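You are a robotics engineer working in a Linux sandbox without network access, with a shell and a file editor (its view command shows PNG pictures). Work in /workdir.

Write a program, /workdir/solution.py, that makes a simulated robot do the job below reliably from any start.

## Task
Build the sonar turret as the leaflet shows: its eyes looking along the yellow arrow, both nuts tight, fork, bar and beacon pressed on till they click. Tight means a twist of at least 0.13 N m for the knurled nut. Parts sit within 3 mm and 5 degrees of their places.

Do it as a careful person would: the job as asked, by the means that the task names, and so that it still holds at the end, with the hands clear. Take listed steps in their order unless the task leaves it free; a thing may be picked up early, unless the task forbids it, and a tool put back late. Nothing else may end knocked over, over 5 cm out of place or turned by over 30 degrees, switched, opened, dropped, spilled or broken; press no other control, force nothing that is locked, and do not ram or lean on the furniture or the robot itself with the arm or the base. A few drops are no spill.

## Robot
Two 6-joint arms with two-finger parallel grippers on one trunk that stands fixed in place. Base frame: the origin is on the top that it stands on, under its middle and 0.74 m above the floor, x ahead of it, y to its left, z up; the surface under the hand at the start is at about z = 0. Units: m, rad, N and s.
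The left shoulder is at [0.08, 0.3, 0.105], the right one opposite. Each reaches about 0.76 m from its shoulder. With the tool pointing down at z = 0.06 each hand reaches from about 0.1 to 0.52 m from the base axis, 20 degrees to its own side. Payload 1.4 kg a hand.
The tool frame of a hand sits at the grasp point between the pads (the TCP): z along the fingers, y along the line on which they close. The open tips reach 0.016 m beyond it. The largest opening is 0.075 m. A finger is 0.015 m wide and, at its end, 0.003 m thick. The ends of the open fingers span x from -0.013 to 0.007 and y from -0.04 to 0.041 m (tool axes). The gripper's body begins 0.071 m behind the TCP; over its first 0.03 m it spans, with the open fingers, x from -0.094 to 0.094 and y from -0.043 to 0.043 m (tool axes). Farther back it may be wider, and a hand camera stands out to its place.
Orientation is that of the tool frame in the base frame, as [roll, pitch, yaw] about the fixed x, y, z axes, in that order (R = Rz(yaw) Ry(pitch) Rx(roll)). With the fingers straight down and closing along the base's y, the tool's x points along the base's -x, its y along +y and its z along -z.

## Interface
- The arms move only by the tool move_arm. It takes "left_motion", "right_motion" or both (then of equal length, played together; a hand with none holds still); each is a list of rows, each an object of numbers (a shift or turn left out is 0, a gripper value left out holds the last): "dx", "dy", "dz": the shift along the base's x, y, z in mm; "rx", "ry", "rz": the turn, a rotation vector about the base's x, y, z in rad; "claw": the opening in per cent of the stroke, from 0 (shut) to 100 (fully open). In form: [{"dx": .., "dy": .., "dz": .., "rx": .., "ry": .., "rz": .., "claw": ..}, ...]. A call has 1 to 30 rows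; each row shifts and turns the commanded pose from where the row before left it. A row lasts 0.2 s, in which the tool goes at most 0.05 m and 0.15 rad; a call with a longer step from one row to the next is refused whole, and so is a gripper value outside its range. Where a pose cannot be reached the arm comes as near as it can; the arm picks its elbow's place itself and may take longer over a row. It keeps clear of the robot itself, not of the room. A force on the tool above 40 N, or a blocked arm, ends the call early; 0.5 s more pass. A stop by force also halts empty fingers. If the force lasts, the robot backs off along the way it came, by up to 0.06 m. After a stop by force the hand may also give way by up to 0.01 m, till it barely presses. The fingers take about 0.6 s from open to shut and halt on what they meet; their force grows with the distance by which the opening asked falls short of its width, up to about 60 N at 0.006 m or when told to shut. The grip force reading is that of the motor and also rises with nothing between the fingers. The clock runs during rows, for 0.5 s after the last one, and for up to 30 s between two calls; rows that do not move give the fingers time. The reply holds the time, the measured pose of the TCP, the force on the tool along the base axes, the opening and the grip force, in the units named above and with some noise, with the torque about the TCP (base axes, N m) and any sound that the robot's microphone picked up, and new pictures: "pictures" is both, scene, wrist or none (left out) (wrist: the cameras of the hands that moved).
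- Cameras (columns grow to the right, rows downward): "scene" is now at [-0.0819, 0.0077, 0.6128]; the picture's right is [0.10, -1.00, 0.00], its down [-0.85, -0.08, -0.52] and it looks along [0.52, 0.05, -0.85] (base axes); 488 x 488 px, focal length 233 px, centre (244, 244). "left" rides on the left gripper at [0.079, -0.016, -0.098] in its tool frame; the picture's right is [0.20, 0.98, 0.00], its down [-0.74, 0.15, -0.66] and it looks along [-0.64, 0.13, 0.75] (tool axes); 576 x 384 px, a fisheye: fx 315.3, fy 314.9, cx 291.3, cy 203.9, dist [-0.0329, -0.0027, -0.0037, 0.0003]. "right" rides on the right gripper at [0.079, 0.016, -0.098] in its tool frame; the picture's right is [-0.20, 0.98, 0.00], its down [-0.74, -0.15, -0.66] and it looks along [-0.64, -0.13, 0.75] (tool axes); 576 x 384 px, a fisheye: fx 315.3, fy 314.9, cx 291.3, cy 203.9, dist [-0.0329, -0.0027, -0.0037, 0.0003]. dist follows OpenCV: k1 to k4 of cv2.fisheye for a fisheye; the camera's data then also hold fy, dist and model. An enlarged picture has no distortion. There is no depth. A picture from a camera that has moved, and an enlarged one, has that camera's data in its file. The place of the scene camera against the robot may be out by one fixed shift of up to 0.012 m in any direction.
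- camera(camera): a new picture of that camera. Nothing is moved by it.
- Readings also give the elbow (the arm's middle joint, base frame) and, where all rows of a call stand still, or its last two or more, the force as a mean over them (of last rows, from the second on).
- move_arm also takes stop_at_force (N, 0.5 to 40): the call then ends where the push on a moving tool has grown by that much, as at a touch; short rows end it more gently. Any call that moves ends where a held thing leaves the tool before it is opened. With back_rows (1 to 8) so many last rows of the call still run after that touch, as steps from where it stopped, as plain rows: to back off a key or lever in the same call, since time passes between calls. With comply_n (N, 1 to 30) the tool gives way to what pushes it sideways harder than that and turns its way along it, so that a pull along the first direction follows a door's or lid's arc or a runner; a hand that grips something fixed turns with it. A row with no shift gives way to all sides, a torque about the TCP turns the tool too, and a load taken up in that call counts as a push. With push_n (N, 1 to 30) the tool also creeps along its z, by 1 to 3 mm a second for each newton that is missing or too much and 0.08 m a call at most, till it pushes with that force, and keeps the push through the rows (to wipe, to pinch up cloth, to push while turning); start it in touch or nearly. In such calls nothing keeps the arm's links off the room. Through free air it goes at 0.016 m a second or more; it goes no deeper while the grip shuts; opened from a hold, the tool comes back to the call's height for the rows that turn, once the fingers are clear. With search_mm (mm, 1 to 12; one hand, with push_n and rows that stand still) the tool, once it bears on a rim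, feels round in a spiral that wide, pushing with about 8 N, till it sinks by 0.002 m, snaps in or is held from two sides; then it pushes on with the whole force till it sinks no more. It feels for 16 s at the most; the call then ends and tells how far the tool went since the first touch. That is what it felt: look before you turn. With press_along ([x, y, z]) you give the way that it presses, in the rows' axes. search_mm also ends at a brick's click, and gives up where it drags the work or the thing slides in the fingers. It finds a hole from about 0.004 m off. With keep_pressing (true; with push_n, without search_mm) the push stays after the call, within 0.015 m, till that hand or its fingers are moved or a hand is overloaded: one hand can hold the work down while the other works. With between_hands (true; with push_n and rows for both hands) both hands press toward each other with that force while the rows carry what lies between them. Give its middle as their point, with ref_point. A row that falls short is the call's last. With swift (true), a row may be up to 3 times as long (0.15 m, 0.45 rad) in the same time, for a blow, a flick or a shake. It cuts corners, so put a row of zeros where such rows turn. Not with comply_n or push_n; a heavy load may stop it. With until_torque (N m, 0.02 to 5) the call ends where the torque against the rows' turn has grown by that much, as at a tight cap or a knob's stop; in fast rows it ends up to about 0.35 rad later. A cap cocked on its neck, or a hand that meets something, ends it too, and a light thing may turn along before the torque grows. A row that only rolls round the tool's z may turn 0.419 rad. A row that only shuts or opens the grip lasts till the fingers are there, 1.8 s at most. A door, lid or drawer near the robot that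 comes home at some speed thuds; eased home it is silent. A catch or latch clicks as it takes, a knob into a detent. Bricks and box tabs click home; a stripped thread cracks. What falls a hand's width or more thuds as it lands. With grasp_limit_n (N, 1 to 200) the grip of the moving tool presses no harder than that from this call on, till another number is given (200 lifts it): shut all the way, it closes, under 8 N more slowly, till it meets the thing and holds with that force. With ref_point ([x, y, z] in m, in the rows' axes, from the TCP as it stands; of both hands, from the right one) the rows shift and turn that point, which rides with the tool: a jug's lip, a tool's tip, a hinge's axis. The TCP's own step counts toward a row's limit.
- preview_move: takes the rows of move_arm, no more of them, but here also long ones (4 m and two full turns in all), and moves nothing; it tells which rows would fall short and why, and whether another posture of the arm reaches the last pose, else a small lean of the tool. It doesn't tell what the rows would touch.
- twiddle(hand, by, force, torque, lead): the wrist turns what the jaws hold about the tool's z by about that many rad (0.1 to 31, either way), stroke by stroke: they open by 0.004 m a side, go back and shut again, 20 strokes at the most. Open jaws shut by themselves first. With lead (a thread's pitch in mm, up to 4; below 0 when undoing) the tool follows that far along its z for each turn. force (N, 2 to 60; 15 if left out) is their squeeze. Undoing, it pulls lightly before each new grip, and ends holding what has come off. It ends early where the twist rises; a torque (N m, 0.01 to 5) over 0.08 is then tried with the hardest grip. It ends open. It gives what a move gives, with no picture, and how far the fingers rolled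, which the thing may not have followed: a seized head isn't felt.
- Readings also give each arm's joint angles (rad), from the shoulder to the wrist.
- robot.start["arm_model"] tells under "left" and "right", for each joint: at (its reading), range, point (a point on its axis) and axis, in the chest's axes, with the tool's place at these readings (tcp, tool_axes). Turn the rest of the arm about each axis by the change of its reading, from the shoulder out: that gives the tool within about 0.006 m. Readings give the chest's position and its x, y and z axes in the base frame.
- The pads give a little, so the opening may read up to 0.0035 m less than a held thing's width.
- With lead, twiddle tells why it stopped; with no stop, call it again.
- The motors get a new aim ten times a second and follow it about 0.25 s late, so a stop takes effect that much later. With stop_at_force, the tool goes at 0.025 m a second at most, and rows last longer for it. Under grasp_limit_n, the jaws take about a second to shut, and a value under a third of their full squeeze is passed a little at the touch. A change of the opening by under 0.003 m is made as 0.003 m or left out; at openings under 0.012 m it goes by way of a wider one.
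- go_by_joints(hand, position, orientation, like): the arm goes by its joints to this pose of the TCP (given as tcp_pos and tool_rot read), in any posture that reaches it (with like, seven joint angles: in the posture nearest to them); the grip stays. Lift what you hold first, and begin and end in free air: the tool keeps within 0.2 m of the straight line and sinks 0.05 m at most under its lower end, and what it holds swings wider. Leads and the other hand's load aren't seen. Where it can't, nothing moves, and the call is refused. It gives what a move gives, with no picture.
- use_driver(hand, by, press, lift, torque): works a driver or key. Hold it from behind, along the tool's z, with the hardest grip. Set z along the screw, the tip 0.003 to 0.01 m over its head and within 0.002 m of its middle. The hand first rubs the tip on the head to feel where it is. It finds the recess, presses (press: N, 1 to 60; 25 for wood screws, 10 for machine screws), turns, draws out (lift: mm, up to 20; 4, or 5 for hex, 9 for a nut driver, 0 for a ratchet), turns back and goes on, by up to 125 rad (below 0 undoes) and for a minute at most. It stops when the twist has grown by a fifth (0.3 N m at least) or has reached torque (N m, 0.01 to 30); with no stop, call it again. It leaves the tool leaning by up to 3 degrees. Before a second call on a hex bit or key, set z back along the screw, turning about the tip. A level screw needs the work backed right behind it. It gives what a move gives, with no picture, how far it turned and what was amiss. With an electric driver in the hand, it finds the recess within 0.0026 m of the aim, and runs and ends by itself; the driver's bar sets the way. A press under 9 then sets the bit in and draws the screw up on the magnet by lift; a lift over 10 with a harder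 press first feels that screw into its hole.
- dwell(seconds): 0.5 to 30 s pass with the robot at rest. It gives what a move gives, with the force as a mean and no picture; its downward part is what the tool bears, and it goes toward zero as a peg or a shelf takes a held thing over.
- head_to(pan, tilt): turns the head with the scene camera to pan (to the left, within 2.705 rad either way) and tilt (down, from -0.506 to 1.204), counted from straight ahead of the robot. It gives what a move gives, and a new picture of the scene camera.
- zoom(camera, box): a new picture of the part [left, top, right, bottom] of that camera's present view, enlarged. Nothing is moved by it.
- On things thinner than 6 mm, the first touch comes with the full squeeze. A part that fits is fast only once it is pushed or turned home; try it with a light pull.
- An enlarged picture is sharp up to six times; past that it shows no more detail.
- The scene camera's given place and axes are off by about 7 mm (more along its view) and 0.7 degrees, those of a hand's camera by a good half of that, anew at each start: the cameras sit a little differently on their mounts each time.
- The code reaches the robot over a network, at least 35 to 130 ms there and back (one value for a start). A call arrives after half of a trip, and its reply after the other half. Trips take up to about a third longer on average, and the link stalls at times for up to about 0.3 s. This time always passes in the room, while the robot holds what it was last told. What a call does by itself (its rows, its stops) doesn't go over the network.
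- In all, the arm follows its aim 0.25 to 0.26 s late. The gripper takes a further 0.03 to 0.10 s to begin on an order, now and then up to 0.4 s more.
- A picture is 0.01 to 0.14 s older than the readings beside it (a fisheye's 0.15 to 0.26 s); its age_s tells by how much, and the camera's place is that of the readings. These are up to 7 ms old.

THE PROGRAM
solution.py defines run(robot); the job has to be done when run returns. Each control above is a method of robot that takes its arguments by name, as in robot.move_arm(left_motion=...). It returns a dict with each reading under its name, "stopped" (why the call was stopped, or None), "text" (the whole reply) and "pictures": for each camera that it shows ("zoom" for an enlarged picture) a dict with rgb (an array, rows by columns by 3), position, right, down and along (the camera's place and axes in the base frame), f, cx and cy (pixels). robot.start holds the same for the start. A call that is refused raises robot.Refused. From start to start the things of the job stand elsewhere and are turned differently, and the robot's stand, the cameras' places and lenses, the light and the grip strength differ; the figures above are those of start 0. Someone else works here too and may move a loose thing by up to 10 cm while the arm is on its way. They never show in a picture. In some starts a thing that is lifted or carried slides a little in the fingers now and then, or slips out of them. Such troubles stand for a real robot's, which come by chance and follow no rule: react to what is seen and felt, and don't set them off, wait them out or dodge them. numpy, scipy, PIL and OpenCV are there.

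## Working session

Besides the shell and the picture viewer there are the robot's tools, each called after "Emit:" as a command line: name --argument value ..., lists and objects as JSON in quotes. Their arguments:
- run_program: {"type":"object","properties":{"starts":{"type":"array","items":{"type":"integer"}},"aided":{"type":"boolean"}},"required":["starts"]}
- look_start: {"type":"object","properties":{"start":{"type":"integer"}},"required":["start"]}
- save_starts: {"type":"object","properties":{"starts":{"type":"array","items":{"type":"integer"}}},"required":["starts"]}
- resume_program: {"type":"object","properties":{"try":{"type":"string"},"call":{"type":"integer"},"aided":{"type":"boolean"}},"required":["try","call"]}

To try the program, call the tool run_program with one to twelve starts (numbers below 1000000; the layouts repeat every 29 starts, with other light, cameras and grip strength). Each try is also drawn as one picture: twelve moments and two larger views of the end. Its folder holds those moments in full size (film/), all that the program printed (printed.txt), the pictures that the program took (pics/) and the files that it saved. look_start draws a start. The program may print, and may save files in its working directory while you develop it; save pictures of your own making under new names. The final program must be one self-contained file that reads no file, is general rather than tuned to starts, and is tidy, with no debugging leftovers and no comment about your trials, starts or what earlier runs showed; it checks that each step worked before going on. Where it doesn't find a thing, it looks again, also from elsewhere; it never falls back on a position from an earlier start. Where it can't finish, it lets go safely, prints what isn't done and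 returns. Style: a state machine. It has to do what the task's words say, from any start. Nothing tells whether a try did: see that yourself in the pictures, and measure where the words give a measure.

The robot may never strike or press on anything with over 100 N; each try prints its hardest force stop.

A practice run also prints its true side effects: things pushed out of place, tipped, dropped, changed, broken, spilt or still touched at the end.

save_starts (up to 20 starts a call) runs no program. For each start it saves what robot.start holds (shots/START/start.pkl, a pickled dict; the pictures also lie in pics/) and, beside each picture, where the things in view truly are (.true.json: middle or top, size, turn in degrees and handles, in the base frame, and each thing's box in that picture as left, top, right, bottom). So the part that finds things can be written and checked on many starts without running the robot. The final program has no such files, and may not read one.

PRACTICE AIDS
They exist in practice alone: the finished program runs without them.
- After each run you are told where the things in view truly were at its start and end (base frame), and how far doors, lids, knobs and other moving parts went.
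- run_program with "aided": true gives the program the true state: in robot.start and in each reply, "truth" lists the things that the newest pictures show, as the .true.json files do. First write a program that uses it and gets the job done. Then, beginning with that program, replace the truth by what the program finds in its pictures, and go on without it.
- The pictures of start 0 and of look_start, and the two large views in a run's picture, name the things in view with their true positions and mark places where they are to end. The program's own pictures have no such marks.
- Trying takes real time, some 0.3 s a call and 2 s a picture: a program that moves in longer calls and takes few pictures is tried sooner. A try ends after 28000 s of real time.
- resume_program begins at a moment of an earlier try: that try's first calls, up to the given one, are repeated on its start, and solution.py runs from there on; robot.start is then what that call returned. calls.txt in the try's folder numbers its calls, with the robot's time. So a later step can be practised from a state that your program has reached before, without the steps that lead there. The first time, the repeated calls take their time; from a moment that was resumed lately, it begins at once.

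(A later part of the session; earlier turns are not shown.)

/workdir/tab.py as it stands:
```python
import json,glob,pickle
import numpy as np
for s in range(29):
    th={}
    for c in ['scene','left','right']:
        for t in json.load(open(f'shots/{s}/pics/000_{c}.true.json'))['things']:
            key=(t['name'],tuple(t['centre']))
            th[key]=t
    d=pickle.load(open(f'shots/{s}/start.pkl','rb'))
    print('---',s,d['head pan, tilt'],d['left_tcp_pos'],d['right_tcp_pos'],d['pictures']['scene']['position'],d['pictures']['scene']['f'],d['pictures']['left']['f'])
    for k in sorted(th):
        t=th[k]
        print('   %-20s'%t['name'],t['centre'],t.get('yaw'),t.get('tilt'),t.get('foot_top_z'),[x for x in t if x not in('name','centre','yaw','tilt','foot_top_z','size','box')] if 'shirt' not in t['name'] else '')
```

```bash
cd /workdir; python3 tab.py | sed -n '229,400p' | grep -v -e shirt; cat > solution.py <<'E'
import numpy as np
from PIL import Image
def run(robot):
    th=robot.start['truth']
    print(th)
    r=robot.head_to(pan=-0.15,tilt=0.7)
    p=r['pictures']['scene']
    def proj(X):
        d=np.array(X)-p['position']
        z=d@p['along']
        return p['cx']+p['f']*(d@p['right'])/z,p['cy']+p['f']*(d@p['down'])/z
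    for t in r['truth'] if isinstance(r['truth'],list) else r['truth']['things']:
        if t['name']=='leaflet':
            u,v=proj(t['centre'])
            print(t)
            robot.zoom(camera='scene',box=[int(u-100),int(v-100),int(u+100),int(v+100)])
            for du in (-50,0,50):
                for dv in (-40,20):
                    robot.zoom(camera='scene',box=[int(u+du-40),int(v+dv-40),int(u+du+40),int(v+dv+40)])
E
```

```text
--- 18 [0.335, 1.082] [0.3972, 0.297, 0.1137] [0.3981, -0.2969, 0.1209] [-0.0904  0.0243  0.6084] 221.2 315.3
   blue pan servo       [0.356, 0.122, 0.034] -157.0 0 [0.011, 0.057] []
   clamp plate          [0.352, 0.4, 0.025] -95.0 0 [0.023, 0.027] []
   knurled nut          [0.216, 0.438, 0.017] 103.0 0 [0.011, 0.023] []
   knurled nut          [0.423, 0.479, 0.017] -158.0 0 [0.011, 0.023] []
   leaflet              [0.564, 0.221, 0.133] -95.0 0 [0.0, 0.265] []
   red beacon           [0.39, 0.001, 0.02] -86.0 93 [0.008, 0.031] []
   sensor fork          [0.393, 0.278, 0.018] 55.0 94 [0.009, 0.028] []
   sonar sensor         [0.316, 0.318, 0.022] 176.0 23 [0.006, 0.038] []
   top bar              [0.175, 0.052, 0.017] 174.0 18 [0.0, 0.035] []
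   turret foot          [0.2, 0.175, 0.038] 179.0 3 [0.005, 0.071] []
   turret parts board   [0.333, 0.241, 0.013] -95.0 0 [0.0, 0.025] []
--- 19 [0.499, 0.894] [0.3948, 0.2973, 0.1139] [0.3979, -0.2968, 0.1205] [-0.0823  0.0424  0.6238] 243.5 315.3
   blue pan servo       [0.45, 0.538, 0.025] -101.0 75 [-0.007, 0.057] []
   clamp plate          [0.353, 0.413, 0.025] -94.0 0 [0.023, 0.027] []
   knurled nut          [0.393, 0.172, 0.017] -118.0 0 [0.011, 0.023] []
   knurled nut          [0.398, 0.402, 0.017] -105.0 0 [0.011, 0.023] []
   leaflet              [0.568, 0.238, 0.133] -94.0 0 [0.0, 0.265] []
   red beacon           [0.222, 0.298, 0.02] -93.0 93 [0.008, 0.031] []
   sensor fork          [0.176, 0.197, 0.012] 72.0 77 [-0.002, 0.027] []
   sonar sensor         [0.182, 0.094, 0.016] 140.0 75 [-0.004, 0.036] []
   top bar              [0.43, 0.067, 0.019] -84.0 0 [0.011, 0.027] []
   turret foot          [0.292, 0.257, 0.041] -94.0 0 [0.011, 0.07] []
   turret parts board   [0.337, 0.254, 0.013] -94.0 0 [0.0, 0.025] []
--- 20 [0.218, 1.058] [0.3986, 0.297, 0.1158] [0.3102, -0.2973, 0.1814] [-0.086   0.0164  0.6103] 214.6 315.3
   blue pan servo       [0.307, -0.013, 0.034] -121.0 0 [0.011, 0.057] []
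   clamp plate          [0.458, 0.186, 0.025] -135.0 0 [0.023, 0.027] []
   knurled nut          [0.233, 0.171, 0.008] -37.0 37 [-0.004, 0.019] []
   knurled nut          [0.41, 0.288, 0.017] -85.0 0 [0.011, 0.023] []
   leaflet              [0.504, -0.087, 0.133] -135.0 0 [0.0, 0.265] []
   red beacon           [0.186, 0.206, 0.009] 22.0 93 [-0.003, 0.02] []
   sensor fork          [0.119, -0.027, 0.018] 97.0 94 [0.009, 0.028] []
   sonar sensor         [0.137, 0.099, 0.008] 159.0 90 [0.0, 0.016] []
   top bar              [0.317, 0.253, 0.017] -55.0 18 [0.0, 0.035] []
   turret foot          [0.309, 0.108, 0.041] -135.0 0 [0.011, 0.07] []
   turret parts board   [0.341, 0.077, 0.013] -135.0 0 [0.0, 0.025] []
--- 21 [0.559, 1.134] [0.3968, 0.2973, 0.1262] [0.3023, -0.2423, 0.1815] [-0.1013  0.0367  0.6048] 210.7 315.3
   blue pan servo       [0.615, 0.253, 0.014] -23.0 107 [-0.003, 0.03] []
   clamp plate          [0.444, 0.256, 0.025] -136.0 0 [0.023, 0.027] []
   knurled nut          [0.24, 0.228, 0.017] 35.0 0 [0.011, 0.023] []
   knurled nut          [0.482, 0.23, 0.017] -15.0 0 [0.011, 0.023] []
   leaflet              [0.487, -0.018, 0.133] -136.0 0 [0.0, 0.265] []
   red beacon           [0.132, -0.057, 0.009] 101.0 94 [-0.002, 0.019] []
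   sensor fork          [0.145, 0.175, 0.016] 136.0 94 [-0.002, 0.033] []
   sonar sensor         [0.325, -0.005, 0.022] 44.0 23 [0.006, 0.038] []
   top bar              [0.393, 0.153, 0.019] -148.0 0 [0.011, 0.027] []
   turret foot          [0.279, 0.338, 0.035] -157.0 5 [-0.001, 0.072] []
   turret parts board   [0.326, 0.148, 0.013] -136.0 0 [0.0, 0.025] []
--- 22 [0.339, 1.077] [0.3974, 0.297, 0.1247] [0.3097, -0.2972, 0.181] [-0.09    0.0247  0.6088] 199.5 315.3
   blue pan servo       [0.233, 0.194, 0.023] 117.0 0 [0.0, 0.046] []
   clamp plate          [0.458, 0.186, 0.025] -135.0 0 [0.023, 0.027] []
   knurled nut          [0.351, -0.04, 0.017] 128.0 0 [0.011, 0.023] []
   leaflet              [0.504, -0.087, 0.133] -135.0 0 [0.0, 0.265] []
   red beacon           [0.145, -0.055, 0.02] -104.0 93 [0.008, 0.031] []
   sensor fork          [0.147, 0.024, 0.018] -64.0 94 [0.009, 0.028] []
   sonar sensor         [0.31, 0.21, 0.022] 6.0 23 [0.006, 0.038] []
   top bar              [0.143, 0.117, 0.008] 91.0 0 [0.0, 0.016] []
   turret foot          [0.309, 0.108, 0.041] -135.0 0 [0.011, 0.07] []
   turret parts board   [0.341, 0.077, 0.013] -135.0 0 [0.0, 0.025] []
--- 23 [0.187, 0.956] [0.3987, 0.2971, 0.1185] [0.3056, -0.299, 0.1262] [-0.0776  0.0156  0.6183] 188.2 315.3
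   blue pan servo       [0.226, 0.093, 0.034] 78.0 0 [0.011, 0.057] []
   clamp plate          [0.447, 0.216, 0.025] -135.0 0 [0.023, 0.027] []
   knurled nut          [0.266, 0.05, 0.017] -112.0 0 [0.011, 0.023] []
   knurled nut          [0.577, 0.211, 0.017] 15.0 0 [0.011, 0.023] []
   leaflet              [0.492, -0.058, 0.133] -135.0 0 [0.0, 0.265] []
   red beacon           [0.421, 0.09, 0.02] 164.0 93 [0.008, 0.031] []
   sensor fork          [0.199, -0.083, 0.018] 120.0 94 [0.009, 0.028] []
   sonar sensor         [0.146, 0.12, 0.016] 136.0 87 [-0.002, 0.035] []
   top bar              [0.373, 0.169, 0.019] -42.0 0 [0.011, 0.027] []
   turret foot          [0.246, 0.279, 0.035] 113.0 5 [0.0, 0.071] []
   turret parts board   [0.33, 0.107, 0.013] -135.0 0 [0.0, 0.025] []
--- 24 [0.442, 1.094] [0.3982, 0.2969, 0.1198] [0.3076, -0.2964, 0.1814] [-0.0942  0.0311  0.6076] 215.5 315.3
   blue pan servo       [0.555, 0.173, 0.034] -93.0 0 [0.011, 0.057] []
   clamp plate          [0.458, 0.186, 0.025] -135.0 0 [0.023, 0.027] []
   knurled nut          [0.339, 0.237, 0.017] 13.0 0 [0.011, 0.023] []
   knurled nut          [0.461, 0.057, 0.017] 117.0 0 [0.011, 0.023] []
   leaflet              [0.504, -0.087, 0.133] -135.0 0 [0.0, 0.265] []
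   red beacon           [0.059, -0.063, 0.009] 8.0 94 [-0.005, 0.022] []
   sensor fork          [0.221, 0.192, 0.013] 114.0 75 [-0.003, 0.029] []
   sonar sensor         [0.159, 0.213, 0.008] 178.0 90 [0.0, 0.016] []
   top bar              [0.207, 0.114, 0.019] -134.0 0 [0.011, 0.027] []
   turret foot          [0.309, 0.108, 0.041] -135.0 0 [0.011, 0.07] []
   turret parts board   [0.341, 0.077, 0.013] -135.0 0 [0.0, 0.025] []
--- 25 [0.225, 1.018] [0.397, 0.2967, 0.1246] [0.3085, -0.2984, 0.1818] [-0.0828  0.0178  0.6134] 238.2 315.3
   blue pan servo       [0.45, 0.254, 0.034] -67.0 0 [0.011, 0.057] []
   clamp plate          [0.503, 0.196, 0.025] -137.0 0 [0.023, 0.027] []
   knurled nut          [0.235, 0.173, 0.006] 87.0 180 [0.0, 0.012] []
   knurled nut          [0.516, 0.269, 0.017] -54.0 0 [0.011, 0.023] []
   leaflet              [0.539, -0.079, 0.133] -137.0 0 [0.0, 0.265] []
   red beacon           [0.338, 0.227, 0.02] 163.0 94 [0.008, 0.031] []
   sensor fork          [0.118, -0.101, 0.007] 117.0 94 [-0.002, 0.017] []
   sonar sensor         [0.256, 0.072, 0.022] 149.0 23 [0.006, 0.038] []
   top bar              [0.266, -0.059, 0.019] -137.0 0 [0.011, 0.027] []
   turret foot          [0.352, 0.123, 0.041] -137.0 0 [0.011, 0.07] []
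   turret parts board   [0.382, 0.091, 0.013] -137.0 0 [0.0, 0.025] []
--- 26 [0.26, 0.962] [0.3971, 0.2973, 0.1236] [0.305, -0.2979, 0.1795] [-0.0793  0.0215  0.6179] 209.9 315.3
   blue pan servo       [0.434, 0.267, 0.034] -115.0 0 [0.011, 0.057] []
   clamp plate          [0.454, 0.198, 0.025] -134.0 0 [0.023, 0.027] []
   knurled nut          [0.524, 0.204, 0.017] 149.0 0 [0.011, 0.023] []
   knurled nut          [0.642, 0.228, 0.006] 74.0 0 [0.0, 0.012] []
   leaflet              [0.507, -0.074, 0.133] -134.0 0 [0.0, 0.265] []
   red beacon           [0.227, 0.203, 0.009] -30.0 93 [-0.003, 0.02] []
   sensor fork          [0.324, 0.233, 0.018] 41.0 94 [0.009, 0.028] []
   sonar sensor         [0.249, -0.129, 0.022] 99.0 23 [0.006, 0.038] []
   top bar              [0.135, -0.051, 0.019] -161.0 0 [0.011, 0.027] []
   turret foot          [0.307, 0.117, 0.041] -134.0 0 [0.011, 0.07] []
   turret parts board   [0.34, 0.086, 0.013] -134.0 0 [0.0, 0.025] []
--- 27 [0.288, 1.009] [0.3979, 0.2967, 0.1239] [0.3098, -0.2976, 0.1841] [-0.0835  0.0227  0.6141] 247.7 315.3
   blue pan servo       [0.383, 0.307, 0.034] 61.0 0 [0.011, 0.057] []
   clamp plate          [0.458, 0.186, 0.025] -135.0 0 [0.023, 0.027] []
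   knurled nut          [0.206, 0.117, 0.017] -142.0 0 [0.011, 0.023] []
   knurled nut          [0.448, 0.044, 0.017] -49.0 0 [0.011, 0.023] []
   leaflet              [0.504, -0.087, 0.133] -135.0 0 [0.0, 0.265] []
   red beacon           [0.365, -0.02, 0.02] -175.0 93 [0.008, 0.031] []
   sensor fork          [0.265, 0.252, 0.007] 154.0 94 [-0.002, 0.017] []
   sonar sensor         [0.188, 0.0, 0.022] -129.0 23 [0.006, 0.038] []
   top bar              [0.113, -0.034, 0.019] -119.0 0 [0.011, 0.027] []
   turret foot          [0.309, 0.108, 0.041] -135.0 0 [0.011, 0.07] []
   turret parts board   [0.341, 0.077, 0.013] -135.0 0 [0.0, 0.025] []
--- 28 [0.225, 0.848] [0.398, 0.2971, 0.1193] [0.3077, -0.2975, 0.182] [-0.0707  0.0204  0.628 ] 187.2 315.3
   blue pan servo       [0.638, 0.151, 0.01] 150.0 90 [0.0, 0.02] []
   clamp plate          [0.458, 0.162, 0.025] -135.0 0 [0.023, 0.027] []
   knurled nut          [0.41, 0.264, 0.017] 7.0 0 [0.011, 0.023] []
   knurled nut          [0.429, 0.069, 0.017] -179.0 0 [0.011, 0.023] []
   leaflet              [0.507, -0.111, 0.133] -135.0 0 [0.0, 0.265] []
   red beacon           [0.129, 0.05, 0.009] -121.0 94 [-0.003, 0.02] []
   sensor fork          [0.258, -0.037, 0.023] -132.0 90 [0.011, 0.035] []
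   sonar sensor         [0.241, -0.119, 0.022] 154.0 23 [0.006, 0.038] []
   top bar              [0.146, 0.127, 0.008] 136.0 0 [0.0, 0.016] []
   turret foot          [0.288, 0.174, 0.039] -128.0 5 [0.005, 0.073] []
   turret parts board   [0.342, 0.052, 0.013] -135.0 0 [0.0, 0.025] []
```

Emit:
run_program --starts '[2]' --aided true

```text
start 2: the program ran to its end; ended at 2 s after 8 calls; force stops 0; side effects: none; picture: runs/004_start2/film.png
truly, at the start (base frame, m): turret foot middle [0.185, 0.07, 0.036], turned 2.0 degrees; blue pan servo middle [0.354, 0.27, 0.01], turned 36.0 degrees; clamp plate middle [0.364, 0.13, 0.025], turned -93.0 degrees; sonar sensor middle [0.418, -0.27, 0.022], turned 3.0 degrees; knurled nut middle [0.412, 0.031, 0.017], turned -153.0 degrees; knurled nut middle [0.445, -0.188, 0.017], turned -5.0 degrees; sensor fork middle [0.264, -0.219, 0.018], turned 13.0 degrees; top bar middle [0.228, -0.158, 0.019], turned 102.0 degrees; red beacon middle [0.127, -0.085, 0.009], turned 63.0 degrees; teal club t-shirt middle [0.331, 0.452, 0.043], its own corners (two of the hem, then the upper outer ends) [[0.324, 0.577, 0.009], [0.347, 0.432, 0.002], [0.226, 0.549, 0.003], [0.394, 0.534, 0.001]], the middle of its top edge [0.303, 0.322, 0.011], 13% lying open; turret parts board middle [0.351, -0.029, 0.013], turned -93.0 degrees; leaflet middle [0.583, -0.04, 0.133], turned -93.0 degrees
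truly, at the end (base frame, m): turret foot middle [0.185, 0.07, 0.036], turned 2.0 degrees; blue pan servo middle [0.354, 0.27, 0.01], turned 36.0 degrees; clamp plate middle [0.364, 0.13, 0.025], turned -93.0 degrees; sonar sensor middle [0.418, -0.27, 0.022], turned 3.0 degrees; knurled nut middle [0.412, 0.031, 0.017], turned -153.0 degrees; knurled nut middle [0.445, -0.188, 0.017], turned -5.0 degrees; sensor fork middle [0.264, -0.219, 0.018], turned 13.0 degrees; top bar middle [0.228, -0.158, 0.019], turned 102.0 degrees; red beacon middle [0.127, -0.085, 0.009], turned 63.0 degrees; teal club t-shirt middle [0.331, 0.452, 0.043], its own corners (two of the hem, then the upper outer ends) [[0.324, 0.577, 0.009], [0.347, 0.432, 0.002], [0.226, 0.549, 0.003], [0.394, 0.534, 0.001]], the middle of its top edge [0.303, 0.322, 0.011], 13% lying open; turret parts board middle [0.351, -0.029, 0.013], turned -93.0 degrees; leaflet middle [0.583, -0.04, 0.133], turned -93.0 degrees
[{'name': 'turret foot', 'centre': [0.185, 0.07, 0.036], 'size': [0.14, 0.084, 0.059], 'yaw': 2.0, 'tilt': 5, 'foot_top_z': [0.0, 0.071]}, {'name': 'blue pan servo', 'centre': [0.354, 0.27, 0.01], 'size': [0.054, 0.02, 0.046], 'yaw': 36.0, 'tilt': 90, 'foot_top_z': [0.0, 0.02]}, {'name': 'clamp plate', 'centre': [0.364, 0.13, 0.025], 'size': [0.102, 0.036, 0.004], 'yaw': -93.0, 'tilt': 0, 'foot_top_z': [0.023, 0.027]}, {'name': 'sonar sensor', 'centre': [0.418, -0.27, 0.022], 'size': [0.046, 0.016, 0.027], 'yaw': 3.0, 'tilt': 23, 'foot_top_z': [0.006, 0.038]}, {'name': 'knurled nut', 'centre': [0.412, 0.031, 0.017], 'size': [0.02, 0.02, 0.012], 'yaw': -153.0, 'tilt': 0, 'foot_top_z': [0.011, 0.023]}, {'name': 'knurled nut', 'centre': [0.445, -0.188, 0.017], 'size': [0.02, 0.02, 0.012], 'yaw':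 -5.0, 'tilt': 0, 'foot_top_z': [0.011, 0.023]}, {'name': 'sensor fork', 'centre': [0.264, -0.219, 0.018], 'size': [0.058, 0.016, 0.048], 'yaw': 13.0, 'tilt': 94, 'foot_top_z': [0.009, 0.028]}, {'name': 'top bar', 'centre': [0.228, -0.158, 0.019], 'size': [0.062, 0.016, 0.016], 'yaw': 102.0, 'tilt': 0, 'foot_top_z': [0.011, 0.027]}, {'name': 'red beacon', 'centre': [0.127, -0.085, 0.009], 'size': [0.018, 0.018, 0.032], 'yaw': 63.0, 'tilt': 93, 'foot_top_z': [-0.003, 0.02]}, {'name': 'teal club t-shirt', 'centre': [0.331, 0.452, 0.043], 'corners': [[0.283, 0.327, 0.005], [0.399, 0.364, 0.054], [0.401, 0.565, 0.004], [0.209, 0.529, 0.002]], 'top_z': 0.129, 'own_corners': [[0.324, 0.577, 0.009], [0.347, 0.432, 0.002], [0.226, 0.549, 0.003], [0.394, 0.534, 0.001]], 'lies_open': 0.13, 'neck': [0.303, 0.322, 0.011]}, {'name': 'turret parts board', 'centre': [0.351, -0.029, 0.013], 'size': [0.5, 0.27, 0.025], 'yaw': -93.0, 'tilt': 0, 'foot_top_z': [0.0, 0.025]}, {'name': 'leaflet', 'centre': [0.583, -0.04, 0.133], 'size': [0.42, 0.193, 0.265], 'yaw': -93.0, 'tilt': 0, 'foot_top_z': [0.0, 0.265]}]
{'name': 'leaflet', 'centre': [0.583, -0.04, 0.133], 'size': [0.42, 0.193, 0.265], 'yaw': -93.0, 'tilt': 0, 'foot_top_z': [0.0, 0.265]}
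```

```bash
cd /workdir; ls -R runs/004_start2; cat runs/004_start2/calls.txt; cat runs/004_start2/pics/002*.json
```

```text
runs/004_start2:
calls.txt
film
film.png
pics
printed.txt
solution.py

runs/004_start2/film:
00_0s.png
01_0s.png
02_0s.png
03_1s.png
04_1s.png
05_1s.png
06_1s.png
07_1s.png
08_1s.png
09_2s.png
10_2s.png
11_2s.png

runs/004_start2/pics:
000_left.json
000_left.png
000_right.json
000_right.png
000_scene.json
000_scene.png
001_scene.json
001_scene.png
002_zoom.json
002_zoom.png
003_zoom.json
003_zoom.png
004_zoom.json
004_zoom.png
005_zoom.json
005_zoom.png
006_zoom.json
006_zoom.png
007_zoom.json
007_zoom.png
008_zoom.json
008_zoom.png
1 1.4 s head_to
2 1.4 s zoom
3 1.6 s zoom
4 1.7 s zoom
5 1.8 s zoom
6 1.9 s zoom
7 2.0 s zoom
8 2.1 s zoom
{"position": [-0.0608, -0.015, 0.642], "right": [-0.1494, -0.9888, 0.0], "down": [-0.6377, 0.0964, -0.7642], "along": [0.7557, -0.1142, -0.6449], "f": 493.0, "cx": 287.9, "cy": 258.6, "age_s": 0.047}
```

View /workdir/runs/004_start2/film.png

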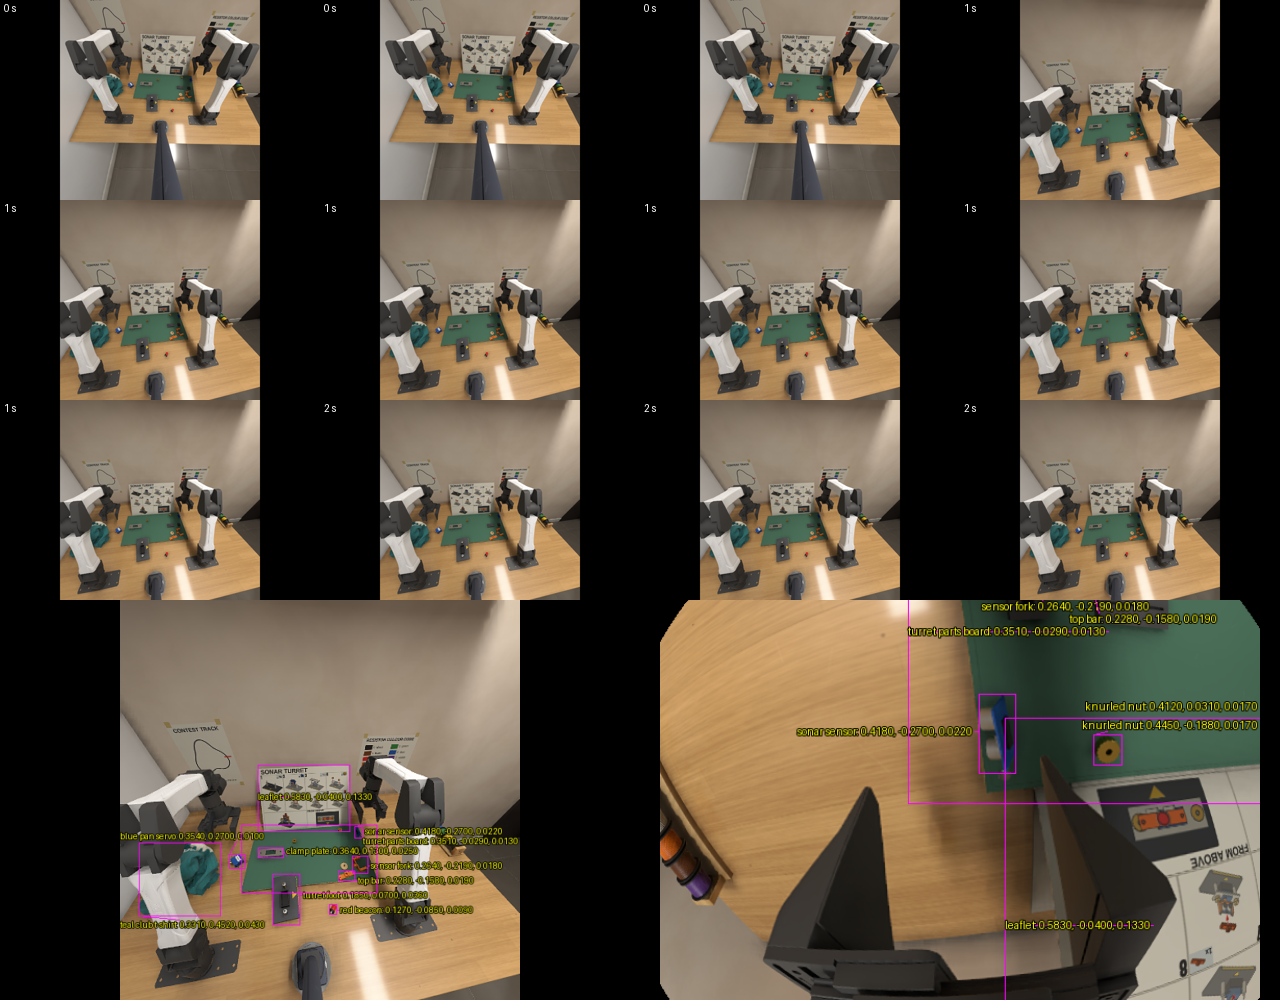

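View /workdir/runs/004_start2/pics/002_zoom.png

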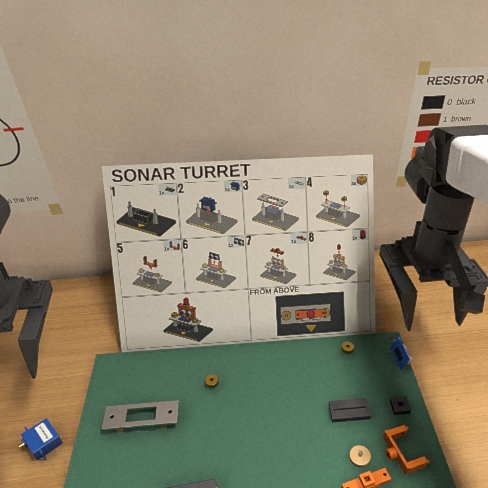

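View /workdir/runs/004_start2/pics/005_zoom.png

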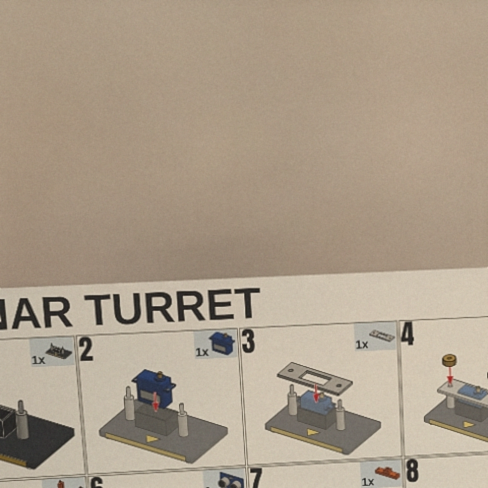

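View /workdir/runs/004_start2/pics/006_zoom.png

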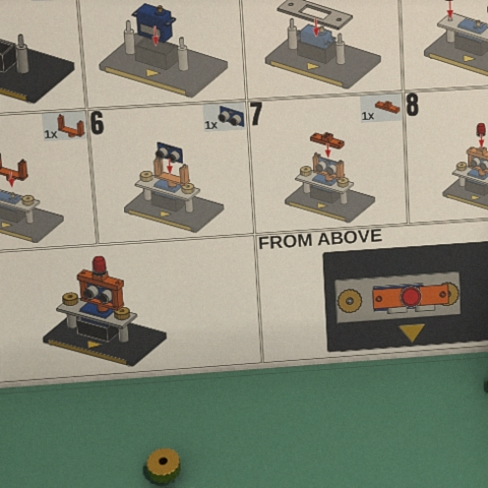

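```bash
cd /workdir; cat > solution.py <<'E'
import numpy as np, os, time
from scipy.spatial.transform import Rotation as Rot
np.set_printoptions(precision=4,suppress=True)
def show(r,tag,h='left'):
    print(tag,r['clock'],r[h+'_tcp_pos'],r[h+'_tool_rot'],r[h+'_contact_force'],r[h+'_joint angles'],r['stopped'])
def run(robot):
    print(os.getcwd(),os.listdir('.'),dir(robot))
    show(robot.start,'start')
    r=robot.move_arm(left_motion=[{}]); print(r['text']); print(r.keys())
    for i in range(2): show(robot.move_arm(left_motion=[{}]),'zero')
    show(robot.move_arm(left_motion=[{'dz':25}]*2),'up50')
    for i in range(2): show(robot.move_arm(left_motion=[{}]),'zero')
    for i in range(10): show(robot.move_arm(left_motion=[{'dz':-1}]),'dz-1')
    for i in range(10): show(robot.move_arm(left_motion=[{'dx':-1}]),'dx-1')
    for i in range(10): show(robot.move_arm(left_motion=[{'dy':-1}]),'dy-1')
    for i in range(10): show(robot.move_arm(left_motion=[{'dy':1}]),'dy+1')
    for i in range(10): show(robot.move_arm(left_motion=[{'dz':1}]),'dz+1')
    for i in range(10): show(robot.move_arm(left_motion=[{'dx':1}]),'dx+1')
    r=robot.preview_move(left_motion=[{'dx':100},{'dx':200},{'rz':3}]);print(r)
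E
```

```text
(no output)
```

Emit:
run_program --starts '[0]' --aided true

```text
start 0: the program ran to its end; ended at 50 s after 67 calls; force stops 0; side effects: none; picture: runs/005_start0/film.png
truly, at the start (base frame, m): turret foot middle [0.309, 0.108, 0.041], turned -135.0 degrees; blue pan servo middle [0.407, 0.284, 0.034], turned -52.0 degrees; clamp plate middle [0.458, 0.186, 0.025], turned -135.0 degrees; sonar sensor middle [0.219, 0.067, 0.019], turned 166.0 degrees; knurled nut middle [0.53, 0.24, 0.017], turned 31.0 degrees; knurled nut middle [0.447, 0.11, 0.017], turned 5.0 degrees; sensor fork middle [0.277, 0.212, 0.016], turned -152.0 degrees; top bar middle [0.267, -0.132, 0.019], turned -144.0 degrees; red beacon middle [0.198, 0.228, 0.009], turned -177.0 degrees; turret parts board middle [0.341, 0.077, 0.013], turned -135.0 degrees; leaflet middle [0.504, -0.087, 0.133], turned -135.0 degrees; teal club t-shirt middle [0.695, 0.439, 0.043], its own corners (two of the hem, then the upper outer ends) [[0.779, 0.532, 0.009], [0.692, 0.413, 0.002], [0.69, 0.582, 0.003], [0.797, 0.453, 0.001]], the middle of its top edge [0.583, 0.367, 0.011], 13% lying open
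truly, at the end (base frame, m): turret foot middle [0.309, 0.108, 0.041], turned -135.0 degrees; blue pan servo middle [0.407, 0.284, 0.034], turned -52.0 degrees; clamp plate middle [0.458, 0.186, 0.025], turned -135.0 degrees; sonar sensor middle [0.219, 0.067, 0.019], turned 166.0 degrees; knurled nut middle [0.53, 0.24, 0.017], turned 31.0 degrees; knurled nut middle [0.447, 0.11, 0.017], turned 5.0 degrees; sensor fork middle [0.277, 0.212, 0.016], turned -152.0 degrees; top bar middle [0.267, -0.132, 0.019], turned -144.0 degrees; red beacon middle [0.198, 0.228, 0.009], turned -177.0 degrees; turret parts board middle [0.341, 0.077, 0.013], turned -135.0 degrees; leaflet middle [0.504, -0.087, 0.133], turned -135.0 degrees; teal club t-shirt middle [0.695, 0.439, 0.043], its own corners (two of the hem, then the upper outer ends) [[0.779, 0.532, 0.009], [0.692, 0.413, 0.002], [0.69, 0.582, 0.003], [0.797, 0.453, 0.001]], the middle of its top edge [0.583, 0.367, 0.011], 13% lying open
, 0.445, 0.0, 1.185, 1.524, 1.566, 0.0] None
dx+1 50.1 [0.3958, 0.2974, 0.1484] [-3.136, -0.012, 3.138] [-4.0, -0.2, -1.7] [0.005, 0.449, 0.0, 1.182, 1.524, 1.566, 0.002] None
{'stopped': None, 'text': 'left hand would fall short: row 1, 2, 3 (row 1: joint 4 at its end (1 is at the shoulder); short by 0.094 m and 0.0 rad; no clear posture reaches the last pose from here)', 'left hand would fall short': 'row 1, 2, 3 (row 1: joint 4 at its end (1 is at the shoulder); short by 0.094 m and 0.0 rad; no clear posture reaches the last pose from here)', 'truth': [{'name': 'turret foot', 'centre': [0.309, 0.108, 0.041], 'size': [0.14, 0.084, 0.059], 'yaw': -135.0, 'tilt': 0, 'foot_top_z': [0.011, 0.07]}, {'name': 'blue pan servo', 'centre': [0.407, 0.284, 0.034], 'size': [0.054, 0.02, 0.046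], 'yaw': -52.0, 'tilt': 0, 'foot_top_z': [0.011, 0.057]}, {'name': 'clamp plate', 'centre': [0.458, 0.186, 0.025], 'size': [0.102, 0.036, 0.004], 'yaw': -135.0, 'tilt': 0, 'foot_top_z': [0.023, 0.027]}, {'name': 'sonar sensor', 'centre': [0.219, 0.067, 0.019], 'size': [0.046, 0.016, 0.027], 'yaw': 166.0, 'tilt': 87, 'foot_top_z': [0.011, 0.028]}, {'name': 'knurled nut', 'centre': [0.53, 0.24, 0.017], 'size': [0.02, 0.02, 0.012], 'yaw': 31.0, 'tilt': 0, 'foot_top_z': [0.011, 0.023]}, {'name': 'knurled nut', 'centre': [0.447, 0.11, 0.017], 'size': [0.02, 0.02, 0.012], 'yaw': 5.0, 'tilt': 0, 'foot_top_z': [0.011, 0.023]}, {'name': 'sensor fork', 'centre': [0.277, 0.212, 0.016], 'size': [0.058, 0.016, 0.048], 'yaw': -152.0, 'tilt': 115, 'foot_top_z': [-0.004, 0.036]}, {'name': 'top bar', 'centre': [0.267, -0.132, 0.019], 'size': [0.062, 0.016, 0.016], 'yaw': -144.0, 'tilt': 0, 'foot_top_z': [0.011, 0.027]}, {'name': 'red beacon', 'centre': [0.198, 0.228, 0.009], 'size': [0.018, 0.018, 0.032], 'yaw': -177.0, 'tilt': 93, 'foot_top_z': [-0.003, 0.02]}, {'name': 'turret parts board', 'centre': [0.341, 0.077, 0.013], 'size': [0.5, 0.27, 0.025], 'yaw': -135.0, 'tilt': 0, 'foot_top_z': [0.0, 0.025]}, {'name': 'leaflet', 'centre': [0.504, -0.087, 0.133], 'size': [0.42, 0.193, 0.265], 'yaw': -135.0, 'tilt': 0, 'foot_top_z': [0.0, 0.265]}, {'name': 'teal club t-shirt', 'centre': [0.695, 0.439, 0.043], 'corners': [[0.572, 0.385, 0.005], [0.681, 0.329, 0.054], [0.824, 0.469, 0.004], [0.663, 0.58, 0.002]], 'top_z': 0.129, 'own_corners': [[0.779, 0.532, 0.009], [0.692, 0.413, 0.002], [0.69, 0.582, 0.003], [0.797, 0.453, 0.001]], 'lies_open': 0.13, 'neck': [0.583, 0.367, 0.011]}], 'pictures': {}}
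```

```bash
cd /workdir; cut -c1-400 runs/005_start0/printed.txt | head -95
```

```text
/workdir/runs/005_start0 ['.link', 'solution.py', 'printed.txt', 'pics'] ['Refused', '__class__', '__delattr__', '__dict__', '__dir__', '__doc__', '__eq__', '__firstlineno__', '__format__', '__ge__', '__getattr__', '__getattribute__', '__getstate__', '__gt__', '__hash__', '__init__', '__init_subclass__', '__le__', '__lt__', '__module__', '__ne__', '__new__', '__reduce__', '__reduce_ex__', '__repr_
start 0.0 [0.3977, 0.2967, 0.1242] [-3.136, -0.021, 3.14] [0.2, -1.0, -0.1] [0.007, 0.452, 0.0, 1.274, 1.436, 1.566, 0.005] None
clock: 0.8
left_tcp_pos: [0.3977, 0.2965, 0.1242]
left_tool_rot: [-3.136, -0.021, 3.14]
left_contact_force: [0.3, 0.3, -0.7]
left_mean force: [0.11, -0.1, 0.05]
left_ft_torque: [0.0, -0.03, -0.05]
left_grip_width: 0.0749
left_grip_force: 0.0
left_joint angles: [0.007, 0.452, 0.0, 1.274, 1.436, 1.566, 0.005]
left_elbow: [0.1949, 0.2991, 0.342]
right_tcp_pos: [0.308, -0.2978, 0.1818]
right_tool_rot: [-3.14, 0.501, -3.124]
right_contact_force: [-0.3, 0.6, -0.2]
right_mean force: [0.21, 0.16, 0.4]
right_ft_torque: [-0.01, 0.0, 0.02]
right_grip_width: 0.0749
right_grip_force: 0.1
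right_joint angles: [0.009, -0.361, 0.0, 1.925, 1.079, 1.569, -0.007]
right_elbow: [-0.0131, -0.3009, 0.3519]
left joints allow a turn about the tool's z of: [2.094, -2.094]
chest position: [-0.0, 0.0001, 0.105]
chest axes: [[1.0, 0.0, 0.0], [0.0, 1.0, 0.0], [0.0, 0.0, 1.0]]
head pan, tilt: [0.099, 1.025]
dict_keys(['stopped', 'text', 'clock', 'left_tcp_pos', 'left_tool_rot', 'left_contact_force', 'left_mean force', 'left_ft_torque', 'left_grip_width', 'left_grip_force', 'left_joint angles', 'left_elbow', 'right_tcp_pos', 'right_tool_rot', 'right_contact_force', 'right_mean force', 'right_ft_torque', 'right_grip_width', 'right_grip_force', 'right_joint angles', 'right_elbow', "left joints allow a t
zero 1.5 [0.3977, 0.2965, 0.1242] [-3.136, -0.021, 3.14] [1.1, 0.7, 0.2] [0.007, 0.452, 0.0, 1.274, 1.436, 1.566, 0.005] None
zero 2.3 [0.3977, 0.2965, 0.1242] [-3.136, -0.021, 3.14] [-0.1, 0.9, 0.1] [0.007, 0.452, 0.0, 1.274, 1.436, 1.566, 0.005] None
up50 3.2 [0.3969, 0.2975, 0.1477] [-3.137, -0.016, 3.14] [0.2, -0.5, 2.2] [0.003, 0.457, 0.0, 1.171, 1.527, 1.566, 0.003] None
zero 4.0 [0.3966, 0.2971, 0.1478] [-3.137, -0.016, 3.14] [0.4, -0.9, -0.1] [0.005, 0.457, 0.0, 1.171, 1.529, 1.566, 0.003] None
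zero 4.7 [0.3966, 0.2971, 0.1478] [-3.137, -0.016, 3.14] [-0.3, 0.9, 1.4] [0.005, 0.457, 0.0, 1.171, 1.529, 1.566, 0.003] None
dz-1 5.5 [0.3969, 0.2962, 0.1478] [-3.136, -0.016, 3.136] [3.9, -0.3, 2.4] [0.009, 0.457, 0.0, 1.173, 1.527, 1.566, 0.003] None
dz-1 6.2 [0.3968, 0.2968, 0.147] [-3.136, -0.016, 3.14] [1.2, -0.8, 0.4] [0.005, 0.457, 0.0, 1.176, 1.525, 1.566, 0.003] None
dz-1 7.0 [0.397, 0.2974, 0.1447] [-3.136, -0.017, 3.14] [0.8, -0.2, 1.6] [0.005, 0.457, 0.0, 1.185, 1.517, 1.566, 0.002] None
dz-1 7.8 [0.3963, 0.2974, 0.1436] [-3.136, -0.019, 3.14] [7.5, -0.4, 2.6] [0.005, 0.456, 0.0, 1.194, 1.511, 1.566, 0.002] None
dz-1 8.6 [0.3965, 0.2967, 0.1417] [-3.136, -0.021, 3.138] [1.2, -0.1, 1.7] [0.007, 0.456, 0.0, 1.201, 1.506, 1.566, 0.002] None
dz-1 9.3 [0.3962, 0.2977, 0.1406] [-3.136, -0.021, 3.14] [3.2, -0.2, 1.7] [0.003, 0.454, 0.0, 1.208, 1.501, 1.566, 0.002] None
dz-1 10.1 [0.3964, 0.2978, 0.1399] [-3.136, -0.021, 3.14] [3.3, -0.4, 2.5] [0.003, 0.456, 0.0, 1.21, 1.499, 1.566, 0.002] None
dz-1 10.9 [0.3966, 0.2973, 0.1397] [-3.136, -0.021, 3.138] [1.7, 0.4, 1.0] [0.005, 0.456, 0.0, 1.21, 1.497, 1.566, 0.002] None
dz-1 11.6 [0.3961, 0.297, 0.138] [-3.136, -0.019, 3.138] [6.9, -0.6, 1.7] [0.005, 0.45, 0.0, 1.223, 1.487, 1.566, 0.002] None
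dz-1 12.4 [0.396, 0.2973, 0.1379] [-3.136, -0.021, 3.138] [1.9, 0.0, 0.5] [0.005, 0.45, 0.0, 1.223, 1.489, 1.566, 0.002] None
dx-1 13.1 [0.396, 0.2973, 0.1379] [-3.136, -0.021, 3.138] [2.3, -0.4, 1.2] [0.005, 0.45, 0.0, 1.223, 1.489, 1.566, 0.002] None
dx-1 13.9 [0.3948, 0.2971, 0.1365] [-3.136, -0.021, 3.138] [1.8, -0.7, 0.7] [0.005, 0.447, 0.0, 1.234, 1.484, 1.566, 0.002] None
dx-1 14.6 [0.3933, 0.2979, 0.1373] [-3.136, -0.021, 3.138] [3.7, -1.0, 0.5] [0.003, 0.438, 0.0, 1.243, 1.48, 1.566, 0.002] None
dx-1 15.4 [0.3925, 0.2973, 0.1368] [-3.136, -0.021, 3.138] [2.0, 0.8, 1.0] [0.005, 0.435, 0.0, 1.25, 1.478, 1.566, 0.002] None
dx-1 16.1 [0.3915, 0.2973, 0.1371] [-3.136, -0.019, 3.138] [5.7, -0.3, 2.2] [0.005, 0.429, 0.0, 1.257, 1.477, 1.566, 0.002] None
dx-1 16.9 [0.3905, 0.2969, 0.1369] [-3.136, -0.021, 3.138] [3.2, -0.6, 1.2] [0.005, 0.426, 0.0, 1.262, 1.473, 1.566, 0.002] None
dx-1 17.6 [0.3893, 0.2979, 0.1367] [-3.136, -0.021, 3.14] [7.3, -1.2, 2.5] [0.003, 0.421, 0.0, 1.271, 1.471, 1.566, 0.002] None
dx-1 18.4 [0.3884, 0.2971, 0.1373] [-3.136, -0.021, 3.138] [2.1, -0.2, 1.0] [0.005, 0.417, 0.0, 1.272, 1.471, 1.566, 0.002] None
dx-1 19.1 [0.3878, 0.2969, 0.1373] [-3.136, -0.021, 3.138] [1.9, 0.1, 0.9] [0.005, 0.414, 0.0, 1.278, 1.47, 1.566, 0.002] None
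dx-1 19.9 [0.386, 0.2969, 0.1373] [-3.136, -0.019, 3.136] [1.5, -0.1, 0.1] [0.007, 0.407, 0.0, 1.29, 1.466, 1.566, 0.002] None
dy-1 20.6 [0.3861, 0.2962, 0.1372] [-3.136, -0.021, 3.136] [-1.0, 0.1, -0.1] [0.009, 0.407, 0.0, 1.288, 1.466, 1.566, 0.003] None
dy-1 21.4 [0.3861, 0.2961, 0.1372] [-3.136, -0.021, 3.138] [0.4, 0.2, -0.1] [0.009, 0.407, 0.0, 1.29, 1.466, 1.566, 0.005] None
dy-1 22.2 [0.386, 0.295, 0.1373] [-3.136, -0.021, 3.138] [1.3, 0.4, 0.6] [0.012, 0.407, 0.0, 1.288, 1.466, 1.566, 0.007] None
dy-1 22.9 [0.386, 0.2938, 0.137] [-3.136, -0.021, 3.138] [0.3, 0.1, -0.2] [0.014, 0.407, 0.0, 1.288, 1.466, 1.566, 0.01] None
dy-1 23.7 [0.386, 0.2939, 0.1371] [-3.136, -0.021, 3.138] [0.0, 0.7, 0.6] [0.014, 0.407, 0.0, 1.288, 1.466, 1.566, 0.01] None
dy-1 24.4 [0.386, 0.2919, 0.1367] [-3.136, -0.019, 3.136] [4.4, 0.1, 1.2] [0.019, 0.405, 0.0, 1.292, 1.463, 1.566, 0.014] None
dy-1 25.2 [0.3862, 0.2913, 0.1367] [-3.137, -0.017, 3.138] [5.0, -0.3, 2.6] [0.021, 0.405, 0.0, 1.292, 1.463, 1.564, 0.017] None
dy-1 25.9 [0.3863, 0.2902, 0.1367] [-3.136, -0.019, 3.136] [1.2, 0.3, 0.2] [0.024, 0.407, 0.0, 1.292, 1.463, 1.564, 0.019] None
dy-1 26.8 [0.3861, 0.2891, 0.1372] [-3.136, -0.019, 3.136] [3.6, 0.3, 1.2] [0.028, 0.407, 0.0, 1.29, 1.464, 1.564, 0.023] None
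dy-1 27.5 [0.3862, 0.289, 0.1372] [-3.136, -0.019, 3.136] [1.0, 0.6, 0.9] [0.028, 0.407, 0.0, 1.29, 1.464, 1.564, 0.023] None
dy+1 28.3 [0.3862, 0.2895, 0.1371] [-3.136, -0.019, 3.136] [-0.4, 0.3, -1.0] [0.026, 0.407, 0.0, 1.29, 1.464, 1.564, 0.023] None
dy+1 29.0 [0.3858, 0.2898, 0.137] [-3.136, -0.019, 3.138] [0.7, 0.7, 0.7] [0.026, 0.403, 0.0, 1.293, 1.464, 1.564, 0.023] None
dy+1 29.8 [0.3857, 0.29, 0.1369] [-3.136, -0.019, 3.138] [1.2, 0.1, 0.2] [0.024, 0.403, 0.0, 1.293, 1.464, 1.564, 0.021] None
dy+1 30.5 [0.3856, 0.2913, 0.1369] [-3.136, -0.019, 3.138] [0.7, -0.4, 0.8] [0.021, 0.403, 0.0, 1.293, 1.464, 1.566, 0.017] None
dy+1 31.3 [0.3856, 0.2912, 0.1369] [-3.136, -0.019, 3.138] [1.0, -0.7, 0.7] [0.021, 0.403, 0.0, 1.293, 1.464, 1.566, 0.017] None
dy+1 32.0 [0.3851, 0.2926, 0.1372] [-3.136, -0.023, 3.138] [-4.7, 0.0, -3.8] [0.017, 0.405, 0.0, 1.293, 1.466, 1.566, 0.014] None
dy+1 32.8 [0.3855, 0.2939, 0.137] [-3.136, -0.021, 3.138] [1.3, -0.5, 0.5] [0.014, 0.403, 0.0, 1.293, 1.464, 1.566, 0.012] None
dy+1 33.5 [0.3855, 0.2939, 0.137] [-3.136, -0.019, 3.138] [0.4, 0.1, -0.4] [0.014, 0.403, 0.0, 1.293, 1.464, 1.566, 0.012] None
dy+1 34.3 [0.3854, 0.2958, 0.1372] [-3.136, -0.019, 3.138] [-0.3, 0.5, 0.0] [0.009, 0.403, 0.0, 1.293, 1.464, 1.566, 0.007] None
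dy+1 35.1 [0.3856, 0.2973, 0.137] [-3.136, -0.019, 3.14] [-0.8, -0.5, -1.0] [0.005, 0.403, 0.0, 1.293, 1.464, 1.566, 0.003] None
dz+1 35.8 [0.3853, 0.2969, 0.1372] [-3.136, -0.021, 3.138] [0.0, -0.2, -0.9] [0.007, 0.403, 0.0, 1.293, 1.466, 1.566, 0.003] None
dz+1 36.6 [0.3856, 0.2968, 0.1394] [-3.136, -0.019, 3.138] [-2.8, 0.0, -1.8] [0.007, 0.403, 0.0, 1.283, 1.473, 1.566, 0.003] None
dz+1 37.3 [0.3857, 0.2967, 0.1395] [-3.136, -0.017, 3.138] [-0.4, 0.3, -0.8] [0.007, 0.403, 0.0, 1.285, 1.473, 1.566, 0.003] None
dz+1 38.1 [0.3854, 0.2966, 0.1413] [-3.136, -0.017, 3.138] [-0.6, 0.6, 0.6] [0.007, 0.403, 0.0, 1.276, 1.48, 1.566, 0.003] None
dz+1 38.8 [0.3853, 0.2965, 0.1421] [-3.137, -0.019, 3.138] [0.4, -0.9, -0.3] [0.007, 0.403, 0.0, 1.274, 1.484, 1.566, 0.003] None
dz+1 39.6 [0.3858, 0.2972, 0.1434] [-3.136, -0.016, 3.138] [-1.4, -0.5, -0.7] [0.005, 0.403, 0.0, 1.267, 1.487, 1.566, 0.002] None
dz+1 40.3 [0.3864, 0.2968, 0.1451] [-3.136, -0.014, 3.138] [-2.6, -0.7, -1.9] [0.007, 0.405, 0.0, 1.258, 1.492, 1.566, 0.003] None
dz+1 41.1 [0.3862, 0.2974, 0.1459] [-3.136, -0.014, 3.138] [-0.8, 0.0, -0.1] [0.005, 0.405, 0.0, 1.255, 1.496, 1.566, 0.002] None
dz+1 41.8 [0.3857, 0.2973, 0.1471] [-3.136, -0.014, 3.138] [-3.9, 0.9, -2.6] [0.005, 0.405, 0.0, 1.25, 1.501, 1.566, 0.002] None
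dz+1 42.6 [0.3863, 0.2969, 0.1487] [-3.136, -0.012, 3.138] [-1.0, 1.1, -1.5] [0.005, 0.407, 0.0, 1.241, 1.506, 1.566, 0.002] None
dx+1 43.4 [0.3867, 0.2965, 0.149] [-3.137, -0.014, 3.137] [-6.9, -0.5, -3.4] [0.007, 0.41, 0.0, 1.236, 1.51, 1.566, 0.002] None
dx+1 44.1 [0.3871, 0.297, 0.1488] [-3.137, -0.014, 3.138] [-2.0, 0.4, -1.5] [0.005, 0.412, 0.0, 1.234, 1.51, 1.566, 0.002] None
dx+1 44.9 [0.3882, 0.2977, 0.1488] [-3.137, -0.014, 3.138] [-4.9, -0.5, -2.8] [0.003, 0.417, 0.0, 1.225, 1.513, 1.566, 0.002] None
dx+1 45.6 [0.3898, 0.2969, 0.1485] [-3.136, -0.012, 3.138] [-0.9, 0.0, -0.7] [0.005, 0.422, 0.0, 1.218, 1.513, 1.566, 0.002] None
dx+1 46.4 [0.3906, 0.2971, 0.1492] [-3.136, -0.012, 3.138] [-1.8, -1.5, 0.2] [0.005, 0.426, 0.0, 1.211, 1.517, 1.566, 0.002] None
dx+1 47.1 [0.3915, 0.2969, 0.1489] [-3.136, -0.014, 3.138] [-5.9, -0.4, -3.1] [0.007, 0.433, 0.0, 1.204, 1.518, 1.566, 0.002] None
dx+1 47.9 [0.3926, 0.2971, 0.1492] [-3.136, -0.012, 3.138] [-5.8, 0.1, -2.5] [0.005, 0.435, 0.0, 1.199, 1.52, 1.566, 0.002] None
dx+1 48.6 [0.3931, 0.297, 0.1495] [-3.136, -0.012, 3.138] [-1.2, 0.8, -1.2] [0.005, 0.438, 0.0, 1.194, 1.522, 1.566, 0.002] None
dx+1 49.4 [0.3947, 0.2975, 0.1488] [-3.136, -0.012, 3.138] [-1.0, -0.8, 0.0] [0.003, 0.445, 0.0, 1.185, 1.524, 1.566, 0.0] None
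dx+1 50.1 [0.3958, 0.2974, 0.1484] [-3.136, -0.012, 3.138] [-4.0, -0.2, -1.7] [0.005, 0.449, 0.0, 1.182, 1.524, 1.566, 0.002] None
{'stopped': None, 'text': 'left hand would fall short: row 1, 2, 3 (row 1: joint 4 at its end (1 is at the shoulder); short by 0.094 m and 0.0 rad; no clear posture reaches the last pose from here)', 'left hand would fall short': 'row 1, 2, 3 (row 1: joint 4 at its end (1 is at the shoulder); short by 0.094 m and 0.0 rad; no clear posture reaches the last pose from here)', 'truth': [{'name': 'turr
```

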